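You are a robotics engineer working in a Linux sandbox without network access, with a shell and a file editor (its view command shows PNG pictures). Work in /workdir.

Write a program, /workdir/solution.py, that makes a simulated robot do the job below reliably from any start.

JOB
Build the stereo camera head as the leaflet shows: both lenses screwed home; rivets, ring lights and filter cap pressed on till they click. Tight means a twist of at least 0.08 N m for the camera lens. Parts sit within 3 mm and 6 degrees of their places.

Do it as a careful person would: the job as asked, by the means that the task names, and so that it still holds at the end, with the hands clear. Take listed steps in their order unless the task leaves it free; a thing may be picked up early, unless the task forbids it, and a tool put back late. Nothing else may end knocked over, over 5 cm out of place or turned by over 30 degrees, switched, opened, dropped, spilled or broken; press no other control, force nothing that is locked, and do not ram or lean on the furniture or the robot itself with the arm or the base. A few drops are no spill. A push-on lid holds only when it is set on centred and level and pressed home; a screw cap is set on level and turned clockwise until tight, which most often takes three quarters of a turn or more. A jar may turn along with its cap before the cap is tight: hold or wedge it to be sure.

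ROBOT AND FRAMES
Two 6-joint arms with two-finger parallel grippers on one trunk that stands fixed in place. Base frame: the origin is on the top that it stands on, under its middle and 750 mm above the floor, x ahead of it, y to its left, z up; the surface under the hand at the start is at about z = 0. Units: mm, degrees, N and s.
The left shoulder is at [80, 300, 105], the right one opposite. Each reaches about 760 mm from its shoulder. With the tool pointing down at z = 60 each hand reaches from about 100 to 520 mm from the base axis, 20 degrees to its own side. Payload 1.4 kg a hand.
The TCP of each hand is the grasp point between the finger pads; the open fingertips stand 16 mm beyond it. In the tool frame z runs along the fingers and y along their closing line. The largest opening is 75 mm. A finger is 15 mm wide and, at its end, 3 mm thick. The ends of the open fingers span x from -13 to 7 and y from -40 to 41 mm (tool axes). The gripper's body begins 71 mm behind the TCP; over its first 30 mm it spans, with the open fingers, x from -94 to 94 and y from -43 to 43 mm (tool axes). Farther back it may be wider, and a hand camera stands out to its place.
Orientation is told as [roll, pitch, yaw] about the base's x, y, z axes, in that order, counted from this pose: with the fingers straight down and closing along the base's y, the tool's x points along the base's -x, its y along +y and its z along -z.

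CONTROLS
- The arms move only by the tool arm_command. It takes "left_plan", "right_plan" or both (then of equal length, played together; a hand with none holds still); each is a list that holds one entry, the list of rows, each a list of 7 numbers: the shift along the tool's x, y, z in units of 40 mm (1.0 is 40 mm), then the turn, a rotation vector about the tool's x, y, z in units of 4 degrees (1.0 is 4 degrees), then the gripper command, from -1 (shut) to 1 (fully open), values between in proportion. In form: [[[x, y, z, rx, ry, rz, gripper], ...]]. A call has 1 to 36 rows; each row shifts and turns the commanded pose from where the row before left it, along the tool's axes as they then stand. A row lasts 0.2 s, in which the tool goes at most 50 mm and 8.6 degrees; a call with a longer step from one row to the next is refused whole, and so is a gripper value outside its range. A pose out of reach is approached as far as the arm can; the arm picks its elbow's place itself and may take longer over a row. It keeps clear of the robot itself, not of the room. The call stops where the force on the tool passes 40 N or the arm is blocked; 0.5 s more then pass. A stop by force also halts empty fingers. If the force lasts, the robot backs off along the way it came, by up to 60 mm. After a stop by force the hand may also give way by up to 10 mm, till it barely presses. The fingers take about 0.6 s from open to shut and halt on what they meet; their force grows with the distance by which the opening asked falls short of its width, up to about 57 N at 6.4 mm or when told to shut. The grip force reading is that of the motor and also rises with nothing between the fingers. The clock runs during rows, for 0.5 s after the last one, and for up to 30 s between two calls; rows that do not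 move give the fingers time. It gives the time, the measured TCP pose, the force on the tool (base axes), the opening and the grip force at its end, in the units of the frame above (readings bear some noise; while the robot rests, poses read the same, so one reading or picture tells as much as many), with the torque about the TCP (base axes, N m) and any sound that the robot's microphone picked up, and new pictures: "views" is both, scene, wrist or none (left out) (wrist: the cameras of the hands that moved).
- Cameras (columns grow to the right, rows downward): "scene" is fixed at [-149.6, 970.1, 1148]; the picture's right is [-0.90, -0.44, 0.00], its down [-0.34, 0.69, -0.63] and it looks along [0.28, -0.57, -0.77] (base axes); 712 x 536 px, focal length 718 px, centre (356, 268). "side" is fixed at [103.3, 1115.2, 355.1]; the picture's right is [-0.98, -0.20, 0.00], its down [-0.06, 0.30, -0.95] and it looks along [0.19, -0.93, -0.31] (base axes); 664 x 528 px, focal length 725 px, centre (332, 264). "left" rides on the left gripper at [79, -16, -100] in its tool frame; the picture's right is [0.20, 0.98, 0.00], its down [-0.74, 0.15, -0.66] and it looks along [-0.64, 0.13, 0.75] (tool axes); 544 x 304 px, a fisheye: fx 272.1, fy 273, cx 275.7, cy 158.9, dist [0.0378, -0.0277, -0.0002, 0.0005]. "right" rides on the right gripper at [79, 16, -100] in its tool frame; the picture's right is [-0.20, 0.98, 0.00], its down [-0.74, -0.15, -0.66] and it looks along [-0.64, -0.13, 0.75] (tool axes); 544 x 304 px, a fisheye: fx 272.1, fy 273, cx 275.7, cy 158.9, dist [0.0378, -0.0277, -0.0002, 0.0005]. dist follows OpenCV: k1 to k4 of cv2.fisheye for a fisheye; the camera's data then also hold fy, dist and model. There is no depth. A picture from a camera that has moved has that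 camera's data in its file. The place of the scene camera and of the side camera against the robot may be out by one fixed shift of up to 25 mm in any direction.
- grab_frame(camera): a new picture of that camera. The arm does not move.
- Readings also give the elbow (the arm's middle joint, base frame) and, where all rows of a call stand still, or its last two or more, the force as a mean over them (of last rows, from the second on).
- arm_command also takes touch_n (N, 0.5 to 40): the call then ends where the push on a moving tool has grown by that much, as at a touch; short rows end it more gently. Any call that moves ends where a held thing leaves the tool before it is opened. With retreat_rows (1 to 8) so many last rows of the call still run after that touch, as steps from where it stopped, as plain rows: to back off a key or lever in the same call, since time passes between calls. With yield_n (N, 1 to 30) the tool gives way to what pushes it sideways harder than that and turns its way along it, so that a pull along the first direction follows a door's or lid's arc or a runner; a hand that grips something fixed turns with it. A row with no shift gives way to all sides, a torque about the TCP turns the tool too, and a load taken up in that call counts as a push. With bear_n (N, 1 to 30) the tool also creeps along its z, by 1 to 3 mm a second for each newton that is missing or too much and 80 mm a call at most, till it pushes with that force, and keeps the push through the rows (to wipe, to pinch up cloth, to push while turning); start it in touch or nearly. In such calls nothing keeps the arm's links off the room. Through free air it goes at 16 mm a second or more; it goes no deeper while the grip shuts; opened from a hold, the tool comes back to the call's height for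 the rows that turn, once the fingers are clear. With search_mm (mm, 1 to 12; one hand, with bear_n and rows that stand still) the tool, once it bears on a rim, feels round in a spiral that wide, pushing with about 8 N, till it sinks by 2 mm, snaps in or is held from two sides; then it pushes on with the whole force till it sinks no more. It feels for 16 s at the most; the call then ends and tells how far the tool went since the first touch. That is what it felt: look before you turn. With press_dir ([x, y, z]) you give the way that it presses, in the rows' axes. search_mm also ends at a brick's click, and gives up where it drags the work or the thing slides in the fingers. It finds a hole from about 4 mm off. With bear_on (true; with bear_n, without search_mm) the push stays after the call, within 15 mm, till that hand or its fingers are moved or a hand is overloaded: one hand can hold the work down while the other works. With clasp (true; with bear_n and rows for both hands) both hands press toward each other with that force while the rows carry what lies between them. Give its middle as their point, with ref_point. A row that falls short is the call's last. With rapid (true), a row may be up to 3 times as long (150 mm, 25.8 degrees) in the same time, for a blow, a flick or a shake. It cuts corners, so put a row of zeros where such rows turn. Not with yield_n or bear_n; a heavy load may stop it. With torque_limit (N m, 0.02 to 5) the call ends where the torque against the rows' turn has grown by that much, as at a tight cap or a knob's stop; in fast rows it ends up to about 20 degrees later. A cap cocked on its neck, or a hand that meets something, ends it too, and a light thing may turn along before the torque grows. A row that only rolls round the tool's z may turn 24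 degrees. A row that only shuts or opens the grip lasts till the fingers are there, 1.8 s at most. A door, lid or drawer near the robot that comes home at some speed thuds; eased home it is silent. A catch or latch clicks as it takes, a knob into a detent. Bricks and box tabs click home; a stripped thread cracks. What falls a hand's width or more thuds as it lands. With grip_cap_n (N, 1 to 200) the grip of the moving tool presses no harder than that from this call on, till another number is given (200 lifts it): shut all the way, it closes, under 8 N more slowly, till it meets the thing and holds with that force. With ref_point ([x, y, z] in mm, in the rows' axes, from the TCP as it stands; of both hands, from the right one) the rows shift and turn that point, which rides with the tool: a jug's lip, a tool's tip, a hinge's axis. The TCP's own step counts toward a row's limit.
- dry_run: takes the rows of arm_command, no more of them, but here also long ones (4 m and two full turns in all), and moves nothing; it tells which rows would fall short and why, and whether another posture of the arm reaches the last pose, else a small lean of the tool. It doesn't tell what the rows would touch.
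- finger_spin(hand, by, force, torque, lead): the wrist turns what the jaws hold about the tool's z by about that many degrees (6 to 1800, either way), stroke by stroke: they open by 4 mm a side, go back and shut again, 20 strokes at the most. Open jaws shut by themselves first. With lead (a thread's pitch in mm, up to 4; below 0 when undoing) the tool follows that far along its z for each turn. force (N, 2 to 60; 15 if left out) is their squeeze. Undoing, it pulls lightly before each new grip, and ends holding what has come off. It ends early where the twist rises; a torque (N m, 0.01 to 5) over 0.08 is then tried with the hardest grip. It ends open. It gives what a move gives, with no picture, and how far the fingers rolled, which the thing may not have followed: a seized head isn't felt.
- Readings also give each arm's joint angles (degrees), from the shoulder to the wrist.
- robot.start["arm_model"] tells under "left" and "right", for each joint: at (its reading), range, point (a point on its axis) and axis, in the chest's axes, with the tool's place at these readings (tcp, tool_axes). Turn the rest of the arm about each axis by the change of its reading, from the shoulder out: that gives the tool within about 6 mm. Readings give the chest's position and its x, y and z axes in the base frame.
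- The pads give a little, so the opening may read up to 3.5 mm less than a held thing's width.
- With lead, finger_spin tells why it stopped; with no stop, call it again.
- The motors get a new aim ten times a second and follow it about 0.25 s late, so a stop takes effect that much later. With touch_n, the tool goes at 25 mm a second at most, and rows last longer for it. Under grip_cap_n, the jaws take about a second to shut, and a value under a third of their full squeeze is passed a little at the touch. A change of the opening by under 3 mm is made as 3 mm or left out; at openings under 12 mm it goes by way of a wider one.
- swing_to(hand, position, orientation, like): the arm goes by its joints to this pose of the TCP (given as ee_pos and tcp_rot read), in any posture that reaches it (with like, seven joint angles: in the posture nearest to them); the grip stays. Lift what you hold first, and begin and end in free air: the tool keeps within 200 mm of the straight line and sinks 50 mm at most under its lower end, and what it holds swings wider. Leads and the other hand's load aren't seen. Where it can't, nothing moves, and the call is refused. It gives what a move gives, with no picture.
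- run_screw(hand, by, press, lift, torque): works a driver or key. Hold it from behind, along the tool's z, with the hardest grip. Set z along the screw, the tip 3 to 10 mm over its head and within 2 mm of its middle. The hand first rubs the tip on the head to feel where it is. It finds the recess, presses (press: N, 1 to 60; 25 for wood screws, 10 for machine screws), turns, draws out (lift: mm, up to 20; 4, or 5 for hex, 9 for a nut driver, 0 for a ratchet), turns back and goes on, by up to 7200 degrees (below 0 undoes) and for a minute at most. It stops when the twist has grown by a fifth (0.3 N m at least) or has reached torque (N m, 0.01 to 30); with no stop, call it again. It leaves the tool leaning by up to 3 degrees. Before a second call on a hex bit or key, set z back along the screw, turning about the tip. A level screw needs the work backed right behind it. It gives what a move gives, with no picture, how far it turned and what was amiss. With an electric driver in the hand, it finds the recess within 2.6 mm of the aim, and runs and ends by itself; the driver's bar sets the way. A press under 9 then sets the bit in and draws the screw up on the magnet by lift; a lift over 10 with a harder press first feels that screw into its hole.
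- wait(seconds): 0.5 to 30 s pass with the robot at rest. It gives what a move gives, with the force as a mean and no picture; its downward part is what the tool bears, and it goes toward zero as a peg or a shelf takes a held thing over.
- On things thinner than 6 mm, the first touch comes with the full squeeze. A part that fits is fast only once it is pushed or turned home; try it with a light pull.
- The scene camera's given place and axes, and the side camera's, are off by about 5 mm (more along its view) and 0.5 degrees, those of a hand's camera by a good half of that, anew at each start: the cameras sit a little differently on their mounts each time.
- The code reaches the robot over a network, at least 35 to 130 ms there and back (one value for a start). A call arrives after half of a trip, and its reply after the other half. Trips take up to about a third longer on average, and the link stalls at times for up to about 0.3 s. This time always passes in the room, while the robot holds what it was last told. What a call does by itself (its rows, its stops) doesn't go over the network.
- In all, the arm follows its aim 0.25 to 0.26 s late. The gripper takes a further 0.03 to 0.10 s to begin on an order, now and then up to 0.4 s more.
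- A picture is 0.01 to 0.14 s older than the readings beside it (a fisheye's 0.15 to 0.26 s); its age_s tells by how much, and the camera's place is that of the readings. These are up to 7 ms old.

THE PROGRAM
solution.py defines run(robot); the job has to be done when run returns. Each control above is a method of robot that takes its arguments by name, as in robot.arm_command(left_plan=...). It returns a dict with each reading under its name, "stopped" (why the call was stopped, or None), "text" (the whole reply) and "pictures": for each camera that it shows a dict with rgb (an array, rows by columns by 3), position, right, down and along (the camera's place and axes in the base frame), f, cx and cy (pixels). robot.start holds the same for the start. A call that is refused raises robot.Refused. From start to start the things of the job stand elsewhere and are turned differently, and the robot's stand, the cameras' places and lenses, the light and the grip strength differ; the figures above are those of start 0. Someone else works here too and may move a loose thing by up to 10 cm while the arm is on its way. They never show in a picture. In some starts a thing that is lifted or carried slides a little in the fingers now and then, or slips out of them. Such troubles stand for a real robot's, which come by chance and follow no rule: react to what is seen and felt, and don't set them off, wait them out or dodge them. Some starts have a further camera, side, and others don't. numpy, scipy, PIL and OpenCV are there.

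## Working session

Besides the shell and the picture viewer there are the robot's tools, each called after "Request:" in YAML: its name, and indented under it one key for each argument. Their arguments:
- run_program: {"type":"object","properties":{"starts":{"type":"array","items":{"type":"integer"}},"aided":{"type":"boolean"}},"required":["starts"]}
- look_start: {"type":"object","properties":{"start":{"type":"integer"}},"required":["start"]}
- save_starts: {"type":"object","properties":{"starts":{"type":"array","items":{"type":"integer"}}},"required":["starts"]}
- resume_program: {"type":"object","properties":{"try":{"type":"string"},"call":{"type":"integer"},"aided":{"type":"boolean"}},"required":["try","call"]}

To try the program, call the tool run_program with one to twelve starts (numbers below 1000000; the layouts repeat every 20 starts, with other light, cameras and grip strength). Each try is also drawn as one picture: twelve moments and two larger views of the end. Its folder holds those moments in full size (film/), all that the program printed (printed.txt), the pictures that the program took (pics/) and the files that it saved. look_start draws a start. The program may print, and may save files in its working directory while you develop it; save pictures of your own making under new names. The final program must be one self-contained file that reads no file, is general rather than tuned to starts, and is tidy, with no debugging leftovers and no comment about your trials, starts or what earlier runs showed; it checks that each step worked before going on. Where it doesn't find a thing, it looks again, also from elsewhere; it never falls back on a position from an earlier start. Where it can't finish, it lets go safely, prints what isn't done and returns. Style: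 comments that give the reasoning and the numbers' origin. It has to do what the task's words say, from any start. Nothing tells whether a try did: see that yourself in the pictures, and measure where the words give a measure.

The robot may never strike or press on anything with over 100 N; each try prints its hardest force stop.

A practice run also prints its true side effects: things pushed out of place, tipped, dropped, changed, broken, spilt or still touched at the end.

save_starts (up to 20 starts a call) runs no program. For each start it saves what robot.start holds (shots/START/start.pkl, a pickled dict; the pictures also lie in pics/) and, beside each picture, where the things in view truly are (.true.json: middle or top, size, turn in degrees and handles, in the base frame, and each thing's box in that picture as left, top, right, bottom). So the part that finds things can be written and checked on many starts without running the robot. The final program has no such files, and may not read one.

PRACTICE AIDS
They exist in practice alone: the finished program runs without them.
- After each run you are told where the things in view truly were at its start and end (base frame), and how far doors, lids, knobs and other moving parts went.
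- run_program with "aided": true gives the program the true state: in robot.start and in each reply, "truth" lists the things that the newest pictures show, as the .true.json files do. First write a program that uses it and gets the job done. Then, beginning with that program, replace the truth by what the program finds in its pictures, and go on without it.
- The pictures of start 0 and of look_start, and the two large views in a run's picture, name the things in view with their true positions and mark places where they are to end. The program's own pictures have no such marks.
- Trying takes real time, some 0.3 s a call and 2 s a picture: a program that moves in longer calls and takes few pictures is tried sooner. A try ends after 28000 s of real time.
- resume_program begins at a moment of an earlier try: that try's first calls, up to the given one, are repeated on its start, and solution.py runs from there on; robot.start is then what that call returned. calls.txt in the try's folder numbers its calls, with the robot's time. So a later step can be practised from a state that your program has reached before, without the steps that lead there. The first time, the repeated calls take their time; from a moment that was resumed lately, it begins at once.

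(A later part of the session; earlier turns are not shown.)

```bash
cd /workdir && ls src dev && wc -l src/* && cat build.sh
```

```text
dev:
c1.py
c2.py
c3.py
c4.py
c5.py
c6.py
common.py
cov.py
d1.py
d2.py
d3.py
d4.py
d5.py
ed.py
f1.py
f2.py
f3.py
held.py
hooks.py
k1.py
k2.py
lg.sh
m1.py
m2.py
m3.py
m4.py
m5.py
m6.py
raw.py
sh.py
st.py
stat.py
t1.py
t2.py
t3.py
t4.py
t5.py
x1.py
x2.py
x3.py
x4.py
x5.py
x6.py
x7.py
x8.py
x9.py
zo.py

src:
a_geom.py
b_shape.py
c_view.py
d_parts.py
e_belief.py
f_arm.py
g_watch.py
h_hands.py
i_job.py
   78 src/a_geom.py
  212 src/b_shape.py
  288 src/c_view.py
   93 src/d_parts.py
   91 src/e_belief.py
  315 src/f_arm.py
  268 src/g_watch.py
  137 src/h_hands.py
  431 src/i_job.py
 1913 total
#!/bin/bash
# usage: build.sh dev extra.py | build.sh final
cd /workdir
if [ "$1" = final ]; then cat src/*.py | grep -v '# DEV$' > solution.py
else cat src/*.py dev/hooks.py $2 > solution.py; fi
python -m py_compile solution.py
```

```bash
cd /workdir && cat src/i_job.py
```

```text
# ---------------------------------------------------------------------------------------------
# The job.
# ---------------------------------------------------------------------------------------------

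HOVER = 2.0         # a part waits this far over its hole while its aim is checked
TRIES = 5           # for each step
REACH = 425.0       # how far from its base an arm still gets over a rivet's hole, fingers down
PLATE_Z = WALL_Z + 0.3
FACE_Z = PLATE_Z + PLATE_T
MOUNT_Z = STANDOFF_Z + BOARD_T
MOUNT_TOP = MOUNT_Z + MOUNT_H
POST_Z = 40.0       # where a rivet meets the housing
NOSE_TOP = FLOOR_Z + 40
LENS_Z, LENS_TURNS = 49.1, 3      # a lens runs down 3 mm on a thread of 1 mm pitch
CAP_Z = 46.9
# The last joint's friction alone reads as up to 0.07 N m. The pads slip round a lens at about
# 0.008 N m for each N of squeeze, so a light grip gives twice the 0.08 N m asked for, and no more.
SCREW_GRIP, TIGHT = 22.0, 0.14


class Step:
    """A part and its place. Heights are those of the part's foot over the table.
    seat: gives its pose in the housing when home, and mouth, where to aim it on the way in.
    entry: where it meets its pins or hole, which it must hit to within so many mm at span from its axis.
    ledge: where it may catch once it is guided. stop: how far short of home it is lowered."""

    def __init__(self, kind, seat, entry, within, span=0.0, mouth=None, ledge=None, finish=None, stop=0.0):
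        self.kind, self.name, self.seat, self.mouth = kind, kind.name, seat, mouth or seat
        self.entry, self.within, self.span, self.ledge, self.finish, self.stop = entry, within, span, ledge, finish, stop
        self.part, self.turned = None, np.eye(4)
        self.entered = self.fast = self.done = False


class Job(Hands):
    def __init__(self, robot):
        super().__init__(robot)

        def at(x, y, z):
            return lambda: flat(x, y, z)

        def on(step, z):
            return lambda: flat(*step.part.local[:2, 3], z)

        def barrels():      # the mounts have a mm of play on their pins
            a, b = (step.part.local[:2, 3] for step in mounts)
            return flat(*(a + b) / 2, PLATE_Z, math.degrees(math.atan2(a[1] - b[1], a[0] - b[0])))

        def plate_hole(x, y):   # on the side of it that is toward the housing's hole
            def mouth():
                off = min(apply(self.plate.local, [(*c, 0) for c in CORNERS])[:, :2] - [x, y], key=norm)
                return flat(*[x, y] + off * max(1 - 0.2 / norm(off), 0), FACE_Z - SHANK)
            return mouth

        ends = (LENS_X, -LENS_X)
        # The fingers reach below a board and get no deeper into the housing: it slides down the pins by itself.
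        boards = [Step(BOARD, at(x, 0, STANDOFF_Z), PIN_Z, 0.8, 16.5, stop=8.5) for x in ends]
        mounts = [Step(MOUNT, at(x, 0, MOUNT_Z), PIN_Z, 0.7, 16.5) for x in ends]
        projector = Step(PROJECTOR, at(0, 0, FLOOR_Z), SOCKET_Z, 0.65, 10)
        plate = Step(PLATE, at(0, 0, PLATE_Z), MOUNT_TOP, 0.7, LENS_X, barrels, MOUNT_TOP)
        rivets = [Step(RIVET, at(*c, FACE_Z - SHANK), FACE_Z, 0.5, 0, plate_hole(*c), POST_Z, self.press, 2) for c in CORNERS]
        lenses = [Step(LENS, on(mount, LENS_Z), MOUNT_TOP, 0.5, finish=self.screw, stop=LENS_TURNS) for mount in mounts]
        cap = Step(CAP, on(projector, CAP_Z), NOSE_TOP, 0.5, finish=self.press, stop=2)
        rings = [Step(RING, on(lens, FACE_Z), LENS_Z + 27.3, 0.8, ledge=MOUNT_TOP, finish=self.press, stop=2) for lens in lenses]
        self.begun = False
        self.steps = [*boards, *mounts, projector, plate, *rivets, *lenses, cap, *rings]

    def fitted(self):
        return [step.part for step in self.steps if step.done]

    def loose(self, kind):
        return [t for t in self.all(kind) if t not in self.fitted()]

    # -- getting ready

    def look_round(self):
        for arm in self.arms:
            for T in self.lookouts(arm)[2:6]:
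                arm.travel(T)
                if arm.find_mount():
                    break
            arm.park()
        for arm in self.arms:
            self.survey(arm, self.lookouts(arm)[:6], lambda: False, [kind for kind, _ in KIT])

    def strain(self, T):
        """How far the arms must reach for a housing at T; the one with the rivets also works 40 mm higher."""
        corners = apply(T, [(*c, 0) for c in CORNERS])[:, :2]
        rivets = [t for t in self.loose(RIVET) + self.loose(RING) if t.known]
        high = self.arm_for(rivets[0]) if rivets else None
        return max(np.linalg.norm(corners - arm.base, axis=1).max() - 40 * (arm is not high) for arm in self.arms)

    def place_housing(self):
        """Carry it, by a wall and just off the table, to where both arms reach all of it."""
        housing = self.housing
        if not housing.known:
            self.find(housing)
        arm, start = self.arm_for(housing), housing.pose
        costs = {g: self.grasp_cost(arm, housing, g) / 10 for g in HOUSING.grasps}

        def carry(T, grasp):    # the last joint can't go round, and stops at about 125 degrees
            a, b = start @ grasp.pose, T @ grasp.pose
            angle = wrap(yaw_of(T) - yaw_of(start))
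            twist = arm.twist(a) + angle - arm.bearing(b) + arm.bearing(a)
            return costs[grasp] + 0.1 * abs(angle) + 5 * max(abs(twist) - 100, 0)

        places = [flat(x, y, 0, yaw_of(start) + a) for x in range(160, 241, 10) for y in range(-90, 91, 10)
                  for a in range(-150, 151, 15)]
        goal = self.free_place(housing, places, lambda T: self.strain(T) + min(carry(T, g) for g in costs))
        log('housing goal', goal[:2, 3], yaw_of(goal), self.strain(goal), 'from', start[:2, 3], yaw_of(start), self.strain(start))  # DEV
        if self.strain(start) < self.strain(goal) + 15 and start[0, 3] > goal[0, 3] - 15:
            return
        self.pick(arm, housing, self.best_grasp(arm, housing, lambda g: 10 * carry(goal, g) + self.reach_cost(arm, goal @ g.pose)))
        self.lift(arm, 18)
        # It turns halfway, where it is farthest from the leaflet and the trays.
        halfway = (start[:3, 3] + goal[:3, 3]) / 2
        for T in (frame(halfway, start[:3, :3]), frame(halfway, goal[:3, :3]), goal):
            housing.home = T
            arm.move(raised(T, 18) @ inv(housing.local), 60)
            self.check_hold(arm, self.observe(arm, housing))
        arm.move(raised(goal, 1) @ inv(housing.local), 20, free=False)
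        self.set_down(arm, goal)
        self.watch(arm, housing)
        log('housing at', gap(goal, housing.pose))  # DEV

    def clear_plate(self):
        """If the face plate lies on or over the parts that go in before it, lay it on the table."""
        plate = self.plate
        if not plate.known:
            self.find(plate)
        under = [t for kind in (BOARD, MOUNT, PROJECTOR) for t in self.loose(kind)]
        if all(t.known and outline_gap(plate.pose, PLATE.half, apply(t.pose, t.kind.margin @ np.eye(2, 3))) > 3 for t in under):
            return
        if plate.pose[2, 3] < 2:
            return
        arm, start = self.arm_for(plate), plate.pose
        grasp = self.best_grasp(arm, plate)
        side = np.sign(arm.base[1])
        places = [flat(x, side * y, 0, yaw) for x in range(180, 301, 15) for y in range(100, 361, 15) for yaw in range(0, 360, 30)]
        goal = self.free_place(plate, places, lambda T: abs(arm.twist(T @ grasp.pose)) / 3
                               + abs(norm((T @ grasp.pose)[:2, 3] - arm.base) - 250) / 3
                               + 3 * max(50 - outline_gap(self.housing.pose, HOUSING.half, apply(T, PLATE.spots)), 0))
        log('plate goal', goal[:2, 3], yaw_of(goal))  # DEV
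        self.pick(arm, plate, grasp)
        self.lift(arm, 35)
        arm.travel(raised(goal, 25) @ inv(plate.local))
        plate.home = goal
        self.check_hold(arm, self.observe(arm, plate))
        self.set_down(arm, goal)
        self.watch(arm, plate)
        self.survey(arm, sorted(self.lookouts(arm), key=lambda T: norm(T[:2, 3] - start[:2, 3]))[:4],
                    lambda: all(t.known for t in under), [BOARD, MOUNT, PROJECTOR])

    # -- fitting a part

    def seat(self, step):
        return self.housing.pose @ step.seat() @ step.turned

    def mouth(self, step, z):
        """The pose in which the part is lined up for its way in, at height z."""
        T = self.housing.pose @ step.mouth() @ step.turned
        return raised(T, z - step.mouth()[2, 3])

    def level(self, step):
        """The part's height, measured from the housing."""
        return apply(inv(self.housing.pose), step.part.pose[:3, 3])[2]

    def review(self, arm):
        """Look at the housing, with all that is in it, and at the held part."""
        seen = self.observe(arm, self.housing, arm.held)
        self.check_hold(arm, seen)
        if seen[self.housing] is False:
            self.lose(self.housing)
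            raise Setback("the housing isn't where it was")

    def stir(self):
        """After a touch the housing may have moved a little, and its parts within their play."""
        self.belief.loosen(self.housing, spread(0.4, 0, 0, 0.25))
        for part in self.fitted():
            self.belief.loosen(part, spread(0.35, 0, 0, 0.3 if part.kind.period else 0))

    def bring(self, arm, step):
        """Carry the part over its place, in whichever of its like turns suits the hand best."""
        part = step.part

        def cost(turned):
            T = self.housing.pose @ step.seat() @ turned @ inv(part.local)
            rise = step.entry + HOVER - step.seat()[2, 3]
            return self.awkward(arm, T, part, arm.grasp.width) + self.reach_cost(arm, raised(T, rise))

        step.turned = min((flat(yaw=a) for a in range(0, 360, step.kind.period or 15)), key=cost)
        log('seat cost', cost(step.turned), yaw_of(self.seat(step) @ inv(part.local)))  # DEV
        if cost(step.turned) >= 1000:
            raise Setback(f"the {step.name}'s place is out of reach")
        self.clear_way(arm)
        if step.kind is PLATE:      # first beside the housing, where it doesn't hide it
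            arm.travel(self.mouth(step, step.entry + 22) @ flat(y=np.sign(arm.grasp.pose[1, 3]) * -50) @ inv(part.local))
            self.review(arm)
            arm.move(self.mouth(step, step.entry + 14) @ inv(part.local))
        else:
            arm.travel(self.mouth(step, step.entry + 18) @ inv(part.local))
        self.review(arm)

    def enter(self, arm, step, offset):
        """Line the part up HOVER over its entry and dip it in with the shoulder alone: one moving
        joint keeps its line, six don't. Tells whether it went in."""
        part = step.part
        ends = apply(part.local, [(step.span, 0, 0), (-step.span, 0, 0)])
        for _ in range(3):
            dip = (lever(part.pose[:3, 3] - arm.pose[:3, 3]) @ arm.chain.forward(arm.q)[1])[:3, 1]
            goal = moved(self.mouth(step, step.entry), np.r_[HOVER * dip / dip[2] + offset, 0, 0, 0])
            arm.settle(goal @ inv(part.local), ends, 0.8 * step.within, 3)
            self.review(arm)
            miss = gap(self.mouth(step, step.entry), part.pose)
            aside = norm(miss[:2] - offset[:2] - miss[2] * dip[:2] / dip[2])
            log('hover', aside, miss)  # DEV
            if math.hypot(aside, step.span * math.radians(miss[5])) < step.within and 0.5 < miss[2] < 3.5:
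                break
        q = arm.q.copy()
        arm.play([q - np.eye(6)[1] * k * (miss[2] + 3.5) / dip[2] / 4 for k in range(1, 5)], free=False)
        log('dipped', gap(self.mouth(step, step.entry), part.pose), arm.reply[arm.side + '_mean force'])  # DEV
        return self.level(step) < step.entry - 1.2

    def sink(self, arm, step, z):
        """Lower the part on its seat's axis toward height z. The soft joints make 0.5 N of each mm that it stays short."""
        arm.move(raised(self.seat(step), z - step.seat()[2, 3]) @ inv(step.part.local), 12, free=False)
        log('sunk', z, gap(self.seat(step), step.part.pose), 'level', self.level(step), arm.reply[arm.side + '_mean force'])  # DEV

    def wiggle(self, arm, step):
        """The part is guided, but bears on an edge. Lean on it lightly and push it to and fro, each
        time along another line, until it drops. What guides it is light and slides along."""
        way = gap(step.part.pose, self.seat(step))
        heading = math.degrees(math.atan2(way[1], way[0]))
        for k in range(12):
            if self.level(step) < step.ledge - 1.2:
                break
            arm.push(min(1.6 + 0.2 * k, 3) * turn((0, 0, heading + 160 * k))[:, 0] - 2.0 * UP, 3)
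            log('wiggle', k, gap(self.seat(step), step.part.pose), arm.reply[arm.side + '_mean force'])  # DEV
        arm.push(np.zeros(3), 2)
        self.stir()
        return self.level(step) < step.ledge - 1.2

    def insert(self, arm, step):
        home = step.seat()[2, 3]
        for k in range(7):
            # The pictures may be off by a few tenths of a mm, so later tries go round the aim.
            inside = self.enter(arm, step, 0.5 * (k > 1) * turn((0, 0, 144 * k))[:, 0])
            if step.ledge and (inside or step.ledge == step.entry):
                if step.ledge < step.entry:
                    self.sink(arm, step, step.ledge - 3.5)
                inside = self.level(step) < step.ledge - 1.2 or self.wiggle(arm, step)
            if inside:
                self.sink(arm, step, home + step.stop - 1.5)
                self.stir()
                self.belief.loosen(step.part, spread(0.3, 0.5, 1, 0.5))
                self.review(arm)
                log('seen', gap(self.seat(step), step.part.pose))  # DEV
                if self.level(step) < home + step.stop + 2.5:
                    return
        raise Setback(f"the {step.name} won't go in")

    def press(self, arm, step):
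        """Push straight down, harder and harder, until it clicks. From about 25 N on a part slides in the fingers."""
        for newtons in range(8, 29, 4):
            if not arm.snapped:
                T = raised(self.seat(step), self.level(step) - step.seat()[2, 3]) @ inv(step.part.local)
                arm.play([arm.joints(T, arm.q)] * 4, free=False, force=-newtons * UP)
                log('bear', newtons, gap(self.seat(step), step.part.pose), arm.reply[arm.side + '_mean force'])  # DEV
        return arm.snapped

    def screw(self, arm, step):
        """Turn the lens clockwise, stroke by stroke, until the pads slip round it with enough twist."""
        start, axis = arm.pose, frame(step.part.pose[:3, 3])

        def pose(angle):
            return axis @ flat(yaw=angle) @ inv(axis) @ start

        def roll(begin, end, **options):
            path = [arm.q]
            for angle in np.linspace(begin, end, math.ceil(abs(end - begin) / 7.5) + 1)[1:]:
                path.append(arm.joints(pose(angle), path[-1]))
            arm.play(path[1:], free=False, **options)
            return arm.reply[arm.side + "_ft_torque"][2]

        def limit(step):    # as far as the joints allow, with the last one at most 80 degrees off its middle
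            angle = 0
            while np.sign(step) * (arm.twist(start) + angle) < 80 and arm.room(pose(angle + step)) > 3:
                angle += step
            return angle

        first, last = limit(5), limit(-5)
        if first - last < 40:
            raise Setback("there is no room to turn the lens")
        angle, turned, tight, squeeze = 0, 0, 0, SCREW_GRIP
        while turned < 360 * (LENS_TURNS + 3):
            if angle - last > 25:
                arm.grip(0, squeeze)
                twist = roll(angle, last, force=-4 * UP)
                angle, turned = last, turned + angle - last
                log('stroke', turned, twist, squeeze, arm.width, arm.reply[arm.side + '_gripper_force'], arm.pose[2, 3] - start[2, 3])  # DEV
                # Two strokes must agree: one reading alone may come from a joint that stuck.
                tight = tight + 1 if twist > TIGHT and turned >= 360 * LENS_TURNS else 0
                if tight == 2:
                    return True
                if not tight and turned > 360 * LENS_TURNS + 90:
                    squeeze = min(squeeze + 4, 36)
                arm.push(np.zeros(3), 2)
            arm.grip(arm.grasp.width + 8)
            back = last + 30 if tight else first
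            roll(angle, back)
            angle = back
        return False

    def inspect(self, arm, step):
        """See that the part sits right, and from now on count it as one with the housing."""
        part, seat = step.part, step.seat() @ step.turned
        seen = self.observe(arm, self.housing, part)[part]
        miss = gap(seat, part.local)
        right = seen and norm(miss[:3]) < 2.5 and norm(miss[3:5]) < 4
        log('PLACED', step.name, seen, miss, part.local[2, 3])  # DEV
        if not step.fast and not (right and not step.finish):
            if not seen:
                self.lose(part)
            step.entered = bool(step.finish and seen and norm(miss[:2]) < 2.5 and miss[2] < step.stop + 2.5)
            raise Setback(f"the {step.name} doesn't sit right")
        pose = moved(seat, miss * [1, 1, 0, 0, 0, 1] * bool(right))
        self.hand_over(part, self.housing, spread(0.4, 0.1, 0.1, 0.4 if part.kind.period else 0.01), self.housing.pose @ pose)
        step.done = part.seated = True

    def fit(self, step):
        if not self.housing.known:
            self.regain_housing()
        # A part that went astray in an earlier try comes first: it may be in the way.
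        part = step.part = step.part or min(self.loose(step.kind), key=lambda t: (not t.known, t.pose[0, 3]))
        if not part.known:
            step.entered = False
            self.find(part)
        arm = part.arm if part.holder else self.arm_for(part)
        if not step.fast:
            if arm.held is not part:
                self.pick(arm, part, self.best_grasp(arm, part))
                arm.snapped = False
                if not step.entered:
                    self.lift(arm, 30)
                    log('in hand', inv(part.local)[:3, 3], tilt_of(part.pose))  # DEV
            if not step.entered:
                self.bring(arm, step)
                checkpoint(self, 'over')  # DEV
                self.insert(arm, step)
                step.entered = True
            try:
                step.fast = bool(step.finish and step.finish(arm, step))
            finally:    # what may be fast is never lifted again
                short = 0 if step.fast or not step.finish else step.stop
                self.let_go(arm, self.housing, raised(self.seat(step), short))
        self.inspect(arm, step)

    def regain_housing(self):
        self.find(self.housing)
        if self.strain(self.housing.pose) > REACH and not self.plate.seated:
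            for arm in self.arms:
                self.put_back(arm)
            self.place_housing()

    def put_back(self, arm):
        part = arm.held
        if part:
            if part.kind is not HOUSING:
                arm.travel(raised(part.home, 25) @ inv(part.local))
            self.set_down(arm, part.home)
            if not part.known:
                self.lose(part)

    def recover(self):
        """After a setback: see what the hands still hold, and get clear. A part that is held well stays in the hand."""
        for arm in self.arms:
            part = arm.held
            if part and not self.holding(arm):
                arm.held, arm.force = None, np.zeros(3)
                self.lose(part)
            elif part and (not part.known or part.kind is HOUSING or not self.begun):
                self.put_back(arm)
            if not arm.parked:
                arm.play(arm.rise(), free=False, force=np.zeros(3))

    def attempt(self, action, *arguments):
        for left in reversed(range(TRIES)):
            try:
                if left < TRIES - 1:
                    self.recover()
                return action(*arguments)
            except Setback as why:
                log('SETBACK', why)  # DEV
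                if not left:
                    raise

    def prepare(self):
        self.attempt(self.look_round)
        self.attempt(self.place_housing)
        self.attempt(self.clear_plate)

    def assemble(self):
        self.begun = True
        for step in self.steps:
            if not step.done:
                checkpoint(self, 'before')  # DEV
                self.attempt(self.fit, step)
        for arm in self.arms:
            arm.park()

    def give_up(self):
        """Put back what the hands hold, and get clear. One thing that fails doesn't hold up the rest."""
        self.begun = False
        for action in (self.recover, self.recover, *(arm.park for arm in self.arms)):
            try:
                action()
            except Setback as why:
                print("While clearing up:", why)
        print("Not done:", ", ".join(step.name for step in self.steps if not step.done) or "parking the arms")


def run(robot):
    job = Job(robot)
    try:
        job.prepare()
        job.assemble()
        print("The camera head is built.")
    except Setback as why:
        print("Giving up:", why)
        job.give_up()
```

```bash
cd /workdir && cat src/h_hands.py
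```

```text
# ---------------------------------------------------------------------------------------------
# Picking things up and setting them down.
# ---------------------------------------------------------------------------------------------

HAND = np.array([(x, y, -86) for x in (-94, 0, 100) for y in (-43, 43)])    # outline of body and camera
PLAY = 14.0         # how much wider than a part the fingers open
HOUSING_N = 9.6     # its weight, as the arm reads it


def outline_gap(T, half, points):
    """How far the nearest point lies outside a rectangle with these half sides at pose T."""
    outside = np.maximum(np.abs(apply(inv(T), points)[:, :2]) - half, 0)
    return np.linalg.norm(outside, axis=1).min(initial=1e3)


class Hands(Bench):
    def awkward(self, arm, T, thing, width):
        """What it costs to have the tool at T, its fingers round this width of the thing and then open."""
        hand = apply(T, HAND)
        cost = abs(arm.twist(T)) / 2
        cost += 5 * max(70 - outline_gap(T, HAND[-1, :2], self.feet + T[2, 3] * UP), 0)
        cost += np.max((hand[:, 0] - STAND_X - 60) * (np.abs(hand[:, 1]) < STAND_Y), initial=0)
        fingers = apply(T, np.r_[Fingers(width + PLAY, 1.5).points(), Fingers(width, 1.5).points()])
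        for other in self.near(T[:3, 3], 60):
            if other is not thing and other.holder is not arm:
                local = apply(inv(other.pose), fingers)
                cost += 20 * np.any([prism.holds(local) for prism in other.body.prisms], axis=0).sum()
        return cost

    def reach_cost(self, arm, T):
        """Over T there must be room for a run-up; from 1000 on it can't be."""
        room = min(arm.room(T), arm.room(raised(T, 14)))
        return 1000 if room < 0.5 else 15 * max(5 - room, 0)

    def grasp_cost(self, arm, thing, grasp):
        """Something unseen may be in the way of a grasp, so its like is put last once it has failed."""
        T = thing.pose @ grasp.pose
        failures = sum(norm(g.pose[:3, 3] - grasp.pose[:3, 3]) < 10 and abs(g.pose[:3, 1] @ grasp.pose[:3, 1]) > 0.8
                       for g in thing.failed)
        return grasp.cost + 200 * failures + self.awkward(arm, T, thing, grasp.width) + self.reach_cost(arm, T)

    def best_grasp(self, arm, thing, also=lambda grasp: 0):
        grasp = min(thing.kind.grasps, key=lambda g: self.grasp_cost(arm, thing, g) + also(g))
        log('grasp', thing.kind.name, self.grasp_cost(arm, thing, grasp), also(grasp), yaw_of(thing.pose @ grasp.pose), tilt_of(thing.pose))  # DEV
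        if self.reach_cost(arm, thing.pose @ grasp.pose) >= 1000:
            raise Setback(f"the {thing.kind.name} is out of reach")
        return grasp

    def watch(self, arm, thing):
        """Look at a thing that the hand is going for, with its neighbours as landmarks."""
        neighbours = [t for t in self.near(thing.pose[:3, 3], 90) if not isinstance(t.holder, Arm)]
        if not self.observe(arm, thing, *neighbours)[thing]:
            self.lose(thing)
            raise Setback(f"the {thing.kind.name} isn't where it was")

    def holding(self, arm):
        """The pads give by up to 3.5 mm."""
        return arm.held is not None and max(arm.grasp.width - 4.5, 1) < arm.width < arm.grasp.width + 3

    def pick(self, arm, thing, grasp):
        self.clear_way(arm)
        arm.opening, arm.grasp = min(grasp.width + PLAY, WIDEST), grasp
        thing.failed.append(grasp)
        arm.travel(raised(thing.pose @ grasp.pose, 48))
        self.watch(arm, thing)
        for _ in range(3):      # the fingertips are still over it here
            arm.move(arm.leaning(raised(thing.pose @ grasp.pose, 22)))
            self.watch(arm, thing)
            if norm(gap(thing.pose @ grasp.pose, arm.pose)[:2]) < PLAY / 3:
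                break
        for _ in range(3):
            arm.settle(thing.pose @ grasp.pose, [(0, 0, 12)], 0.8, 2)
            self.watch(arm, thing)
            miss = gap(thing.pose @ grasp.pose, arm.pose)[:3]
            log('at grasp', gap(np.eye(4), inv(thing.pose @ grasp.pose) @ arm.pose))  # DEV
            if not 1.6 < norm(miss) < 6:
                break
        if norm(miss[:2]) > 3 or abs(miss[2]) > 4:
            raise Setback(f"the fingers don't get round the {thing.kind.name}")
        doubt = self.belief.doubt(arm, thing)
        arm.grip(0)
        log('gripped', arm.width, arm.reply[arm.side + '_gripper_force'])  # DEV
        arm.held = thing
        if not self.holding(arm):
            arm.held = None
            arm.grip(grasp.width + PLAY)
            raise Setback(f"the fingers missed the {thing.kind.name}")
        thing.failed.remove(grasp)
        thing.home, thing.arm = thing.home if thing.holder else thing.pose, arm
        self.hand_over(thing, arm, doubt + spread(0.7, 0.5, 1.0, 1.5 if thing.kind.period else 0.01))

    def lift(self, arm, height):
        part = arm.held
        path = arm.line(raised(arm.pose, 14), 40)   # out of its socket before the tool may lean
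        path += arm.line(arm.leaning(raised(arm.pose, height)), 60, path[-1])
        arm.play(path, force=HOUSING_N * UP * (part.kind is HOUSING))
        part.body = part.kind.body
        self.belief.loosen(part, spread(0.5, 0.5, 1, 0.5))
        self.check_hold(arm, self.observe(arm, part))

    def check_hold(self, arm, seen):
        if not self.holding(arm):
            raise Setback(f"the {arm.held.kind.name} has slipped out of the fingers")
        if seen[arm.held] is False:
            arm.held.known = False
            raise Setback(f"the {arm.held.kind.name} has slid in the fingers")

    def let_go(self, arm, holder=None, pose=None):
        """Take the strain off the joints, open, and draw the fingers up and clear."""
        part = arm.held
        arm.push(np.zeros(3), 3)
        arm.grip(arm.grasp.width + 10)
        arm.held, part.body = None, part.kind.stowed
        loose = holder is None
        self.hand_over(part, holder, spread(1.5 if loose else 0.6, 0.4, 0.5, 1.5 if part.kind.period else 0.01), pose)
        path = arm.line(raised(arm.pose, 12), 60)
        arm.play(path + arm.line(arm.leaning(raised(arm.pose, 28)), 80, path[-1]), free=False)

    def set_down(self, arm, T):
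        """Lower the held thing to its pose T on the table or in the tray."""
        part = arm.held
        arm.move(raised(T, -1) @ inv(part.local), 25, free=False)
        self.let_go(arm, None, frame((*part.pose[:2, 3], T[2, 3]), T[:3, :3]))

    def free_place(self, thing, candidates, cost):
        """The cheapest pose for a long thing on the bare table that leaves room for the fingers."""
        blocked = [self.ground.blocked()] + [apply(t.pose, t.kind.spots / [0.85, 0.85, 1]) for t in self.things
                                             if t.known and t is not thing and t.holder is None]
        blocked, half = np.concatenate(blocked), thing.kind.half

        def total(T):
            corners = apply(T, [(a * half[0], b * half[1], 0) for a in (1, -1) for b in (1, -1)])
            return (cost(T) + 30 * max(18 - outline_gap(T, half, blocked), 0)
                    + 10 * max(118 - outline_gap(T, half, self.feet), 0) + 10 * max(corners[:, 0].max() - STAND_X, 0))
        return min(candidates, key=total)
```

```bash
cd /workdir && cat src/g_watch.py
```

```text
# ---------------------------------------------------------------------------------------------
# Finding the things, and keeping track of them.
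# ---------------------------------------------------------------------------------------------

KIT = [(HOUSING, 1), (PLATE, 1), (BOARD, 2), (PROJECTOR, 1), (MOUNT, 2), (RING, 2), (CAP, 1),
       (RIVET, 4), (LENS, 2)]     # large things come first: they show up the arm's errors best
POOR, FAIR, GOOD = 0.43, 0.57, 0.6      # shares of edges: a right fit has 0.5 to 0.9, a wrong one mostly under 0.4
STAND_X, STAND_Y = 335, 400     # beyond this x, between these y, the leaflet stands
# Lookouts: how far from the arm's base, and at which bearings toward the other arm.
ARCS = [(240, (72, 45, 15, -15, -45, -68)), (150, (-78, -42, -5, 32, 70)), (330, (-60, -35, -10, 20, 45, 68))]


class Ground:
    """A map of what is dark on the table: the trays, and whatever else is there."""

    def __init__(self):
        self.cells = np.stack(np.meshgrid(np.arange(40, 420, 5.0), np.arange(-450, 450, 5.0), [4.0]), -1)[:, :, 0]
        self.votes = np.zeros(self.cells.shape[:2], np.float32)

    def note(self, view, others):
        points = self.cells.reshape(-1, 3)
        shown = view.shows(points, others) & (np.linalg.norm(points - view.camera[:3, 3], axis=1) < 400)
        dark = view.colour(["slate", "black"])[view.at(view.project(points))]
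        self.votes += (shown * (2 * dark - 1)).reshape(self.votes.shape)

    def blocked(self):
        """The dark cells, without specks."""
        return self.cells[cv2.morphologyEx(np.uint8(self.votes > 0), cv2.MORPH_OPEN, np.ones((3, 3), np.uint8)) > 0]


class Bench:
    """The two arms and the things on the table."""

    def __init__(self, robot):
        self.belief, self.ground = Belief(), Ground()
        self.arms = [Arm(robot, side, self.belief) for side in ("left", "right")]
        self.things = [Thing(kind) for kind, count in KIT for _ in range(count)]
        for thing in self.things:
            self.belief.reset(thing, np.eye(6))
        self.housing, self.plate = self.all(HOUSING)[0], self.all(PLATE)[0]
        self.feet = np.array([(0, 0, 0)] + [(*arm.base, 0) for arm in self.arms])   # of the pole and the arms

    def all(self, kind):
        return [thing for thing in self.things if thing.kind is kind]

    def arm_for(self, thing):
        return min(self.arms, key=lambda arm: norm(arm.base - thing.pose[:2, 3]))

    def near(self, point, radius):
        return [t for t in self.things if t.known and norm(t.pose[:2, 3] - point[:2]) < radius + norm(t.kind.half)]

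    def contents(self, thing):
        """The parts that are seated in a thing, the largest first."""
        return sorted((t for t in self.things if t.seated and t.holder is thing), key=lambda t: -t.kind.size)

    def shape(self, thing):
        """The housing is looked for together with its parts."""
        parts = [(t.body, t.local) for t in self.contents(thing)]
        return Group([(thing.body, np.eye(4))] + parts) if parts else thing.body

    def face(self, thing):
        """Whose colours a thing shows from above, and at what height: the face plate covers the housing."""
        return (PLATE, WALL_Z) if thing is self.housing and self.plate.seated else (thing.kind, 0.0)

    def around(self, thing, but=()):
        """What may hide a thing, as bodies with their poses."""
        return [(t.body, t.pose) for t in self.near(thing.pose[:3, 3], norm(thing.kind.half) + 40)
                if t is not thing and t not in but and (t.holder is not self.housing or self.housing.known)]

    def hand_over(self, thing, holder, doubt, pose=None):
        """From now on the thing rides with this tool or housing, or (None) lies in the room."""
        pose = thing.pose if pose is None else pose
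        axes = both(holder.pose[:3, :3].T) if holder else np.eye(6)
        thing.local, thing.holder = inv(holder.pose) @ pose if holder else pose, holder
        self.belief.reset(thing, axes @ doubt @ axes.T)

    def lose(self, thing):
        log('LOST', thing.kind.name, thing.pose[:3, 3])  # DEV
        thing.local, thing.holder, thing.known, thing.sure = thing.pose, None, False, False
        thing.last_seen, thing.failed = thing.local, []

    def colouring(self, view, thing, T, others):
        """What tint() makes of a thing at T. Where a thing is expected, gloss may stand for its colour."""
        kind, z = self.face(thing)
        return [measure[0] for measure in tint(view, kind, raised(T, z)[None], others, ["grey"] * thing.known)]

    def good(self, view, thing, fit, others):
        """Whether to believe a fit. More is asked of a new find than of a thing that was expected."""
        suit, apart, _ = self.colouring(view, thing, fit.pose, others)
        log(f'    {thing.kind.name} share {fit.share:.2f} n {fit.count} tint {suit:.2f} {apart:.2f}', gap(thing.pose, fit.pose))  # DEV
        if thing.known:
            return fit.share > POOR and fit.count >= 8 and suit > 0.2
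        return fit.share > FAIR and fit.count >= 12 + thing.kind.size / 4 and suit * apart > 0.58 * thing.kind.match

    def sight(self, arm, view, thing):
        """Fit a known thing and learn from it. False if it isn't there, None if the view can't tell."""
        view.camera = arm.camera
        T, doubt, body = thing.pose, self.belief.doubt(arm, thing), self.shape(thing)
        if norm(T[:3, 3] - arm.camera[:3, 3]) > 260 + 1.5 * thing.kind.size:
            return None
        others = self.around(thing, self.contents(thing))
        points = view.outline(body, T, others)[0]
        if len(points) < max(8, 0.3 * thing.kind.size):
            return None
        slopes = pixel_slopes(view, T, points[::5, 1])
        blur = math.sqrt(np.einsum("nki,ij,nkj->", slopes, doubt, slopes) / len(slopes))
        fit = refine(view, body, T, 2 * doubt, others) if blur < 2.5 else Fit(T)
        if fit.share < GOOD:
            fit = max(fit, search(view, body, T, 2 * doubt, others), key=lambda f: f.share)
        stray = np.zeros((6, 6))
        # It may have been nudged, or have slid and swung between the pads. The housing's thin
        # walls fit quite well one wall's thickness off, so there a better fit is always sought.
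        if fit.share < GOOD or thing is self.housing:
            wide = (np.diag(np.square([12, 0.5, 7, 1.5, 10, 1.5])) if thing.holder is arm
                    else spread(4, 0.1, 0.1, 3) if thing is self.housing else spread(5, 2, 2, 5))
            axes = both(thing.holder.pose[:3, :3]) if thing.holder else np.eye(6)
            other = search(view, body, T, 2 * doubt + axes @ wide @ axes.T, others)
            margin = 0.04 if thing is self.housing else 0.1
            if other.share > max(fit.share + margin, POOR + 0.07) and other.count > 0.6 * len(points):
                log('    stray', fit.share, gap(fit.pose, other.pose))  # DEV
                fit, stray = other, wide
        if not self.good(view, thing, fit, others):
            suit, _, shown = self.colouring(view, thing, T, others)
            # A black part in the fingers shows few edges against a dark ground.
            return None if shown < 0.5 or (thing.holder is arm and suit > 0.7) else False
        thing.sure |= fit.share > FAIR and not stray.any()
        self.belief.loosen(thing, stray)
        self.take_in(arm, view, thing, fit)
        return True

    def take_in(self, arm, view, thing, fit):
        """Learn from a fit. That of the housing with its parts only serves to start from: each
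        has its own play, so each is fitted anew."""
        if not self.contents(thing):
            return self.belief.learn(arm, thing, fit)
        anchor = inv(view.camera) @ fit.pose
        for member in [thing] + self.contents(thing):
            view.camera = arm.camera
            shift = view.camera @ anchor @ inv(thing.pose)
            others = [(t.body, shift @ t.pose if thing in (t, t.holder) else t.pose)
                      for t in self.near(member.pose[:3, 3], norm(member.kind.half) + 40) if t is not member]
            own = refine(view, member.body, shift @ member.pose, spread(0.8, 0.5, 0.3, 0.5), others, (2.5, 2, 1.5))
            if own.share > POOR and own.count >= 8:
                self.belief.learn(arm, member, own)
            log(f'      . {member.kind.name} share {own.share:.2f} n {own.count}', member.local[:3, 3], yaw_of(member.local))  # DEV

    def discover(self, arm, view, missing):
        """Look for these things, which are all of one kind, in the whole picture."""
        kind = missing[0].kind
        # One that was handled may have dropped, even onto the housing. Flat things may
        # lie on others; the rest stand on the table, in a tray or in a socket.
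        dropped = kind is not HOUSING and any(thing.home is not None for thing in missing)
        rise, tilt = (9, 7) if dropped else {PLATE: (8, 4), BOARD: (6, 4), HOUSING: (0.3, 0.1)}.get(kind, (0.6, 0.4))
        face, above = self.face(missing[0])
        for z in [kind.rest, WALL_Z - 8] if dropped else [kind.rest]:
            view.camera = scanned = arm.camera
            for guess in scan(view, face, arm.pose[:3, 3], 260, z + above):
                # Each find corrects the camera's pose, so keep to the ray on which this one showed.
                view.camera = arm.camera
                sight = arm.camera[:3, :3] @ apply(inv(scanned), guess[:3, 3] - above * UP)
                guess = frame(arm.camera[:3, 3] + sight * (z - arm.camera[2, 3]) / sight[2], guess[:3, :3])
                if not missing or self.taken(kind, guess):
                    continue
                thing = missing[0]
                if kind is HOUSING and thing.last_seen is not None:     # its parts tell its ends apart
                    guess = guess @ flat(yaw=180 * round(wrap(yaw_of(thing.last_seen) - yaw_of(guess)) / 180))
                self.hand_over(thing, None, spread(100, rise, tilt, 12 if kind.period else 0.01), guess)
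                # The colours have told its direction from the camera, but not its distance.
                told = np.pad(np.eye(3) - np.outer(sight, sight) / (sight @ sight), (0, 3)) / (2 + kind.size / 12) ** 2
                doubt = np.linalg.inv(np.linalg.inv(self.belief.doubt(arm, thing)) + told)
                body, others = self.shape(thing), self.around(thing)
                fit = search(view, body, guess, doubt, others)
                if 0.3 < fit.share < GOOD:
                    fit = max(fit, search(view, body, fit.pose, doubt / 3, others), key=lambda f: f.share)
                if self.good(view, thing, fit, others) and not self.taken(kind, fit.pose):
                    self.belief.learn(arm, thing, fit)
                    thing.known, thing.sure = True, kind.size > 100
                    missing.remove(thing)
                    log('FOUND', kind.name, thing.pose[:3, 3], yaw_of(thing.pose), tilt_of(thing.pose))  # DEV

    def taken(self, kind, T):
        """Whether another of its kind is there already, or the robot's feet and clamps, which are black too."""
        return (any(t.known and norm(t.pose[:2, 3] - T[:2, 3]) < 0.7 * kind.size for t in self.all(kind))
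                or np.linalg.norm(self.feet[:, :2] - T[:2, 3], axis=1).min() < 90 or T[0, 3] < 50)

    def observe(self, arm, *things, seek=()):
        """Take a picture, fit these things, and look for those to seek that are missing.
        Tells for each thing what sight() made of it."""
        view, seen = arm.look(), dict.fromkeys(things)
        for thing in seen:
            if thing.known and not thing.seated and (thing.holder is not self.housing or self.housing.known):
                seen[thing] = self.sight(arm, view, thing)
            if seen[thing] is False and thing.holder is None and thing in seek:
                self.lose(thing)
        for kind, _ in KIT:
            missing = [thing for thing in seek if thing.kind is kind and not thing.known]
            if missing:
                self.discover(arm, view, missing)
        if seek and self.housing.known:
            view.camera = arm.camera
            self.ground.note(view, [(t.body, t.pose) for t in self.things if t.known and t.kind.size > 100])
        snap(self, arm, view, [t for t in self.things if t.known] if seek else things)  # DEV
        return seen

    def lookout(self, arm, radius, bearing, twist=0):
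        """A pose from which the hand camera shows the table from about 70 mm inside this radius to 100 mm outside."""
        x, y = arm.base + radius * turn((0, 0, bearing))[:2, 0]
        return tool_down((min(x, STAND_X) if abs(y) < STAND_Y else x, y, np.interp(radius, (240, 330), (135, 120))),
                         bearing + twist)

    def lookouts(self, arm, arcs=ARCS, twist=0):
        return [self.lookout(arm, radius, -np.sign(arm.base[1]) * bearing, twist)
                for radius, bearings in arcs for bearing in bearings]

    def facing(self, arm, point, twist=0):
        """The lookout that has a point of the table between the open fingers."""
        return self.lookout(arm, np.clip(norm(point - arm.base), 150, 370), np.clip(arm.bearing(flat(*point)), -80, 80), twist)

    def survey(self, arm, poses, seek, enough=lambda: False):
        """Look for things from one pose after another, until enough() holds."""
        for T in poses:
            if enough():
                break
            self.clear_way(arm)
            arm.opening = arm.opening if arm.held else WIDEST
            try:
                arm.travel(T)
            except Setback as why:  # DEV
                log('lookout', T[:3, 3], why)  # DEV
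                continue  # DEV
            except Setback:     # the robot's own body may rule a pose out
                continue
            self.observe(arm, *self.things, seek=seek)

    def confirm(self, thing):
        """The leaflet shows the parts too, but a drawing doesn't look right from a second place."""
        if thing.known and not thing.sure:
            arm = self.arm_for(thing)
            self.survey(arm, [self.facing(arm, thing.pose[:2, 3], twist) for twist in (-20, 25)], [], lambda: thing.sure)
            thing.known = thing.sure
            log('CONFIRM', thing.kind.name, thing.sure)  # DEV
        return thing.sure

    def find(self, thing):
        """Make sure where a thing is. If it is missing, look first round where it was last, then all over
        the table, and also with the fingers, which hide much, turned aside."""
        if self.confirm(thing):
            return
        others = [t for t in self.all(thing.kind) if t is not thing]
        places = [thing.last_seen] + [t.pose if t.home is None else t.home for t in others if t.known]
        hint = next((T[:2, 3] for T in places if T is not None), np.array([300.0, 0]))
        poses = [(arm, T) for arm in self.arms for T in self.lookouts(arm) + self.lookouts(arm, twist=50)]
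        arm = min(self.arms, key=lambda a: norm(a.base - hint))
        # Changing arms takes long, so each has its turn near the hint, and then farther off.
        poses.sort(key=lambda p: (norm(p[1][:2, 3] - hint) > 160, p[0] is not arm, norm(p[1][:2, 3] - hint)))
        for arm, T in [(arm, self.facing(arm, hint))] + poses:
            self.survey(arm, [T], [thing] + others)
            if self.confirm(thing):
                return
        raise Setback(f"no {thing.kind.name} to be found")

    def clear_way(self, arm):
        """The arms keep each other off by some 250 mm, so the idle one waits out at its side."""
        for other in self.arms:
            if other is not arm:
                other.park()
```

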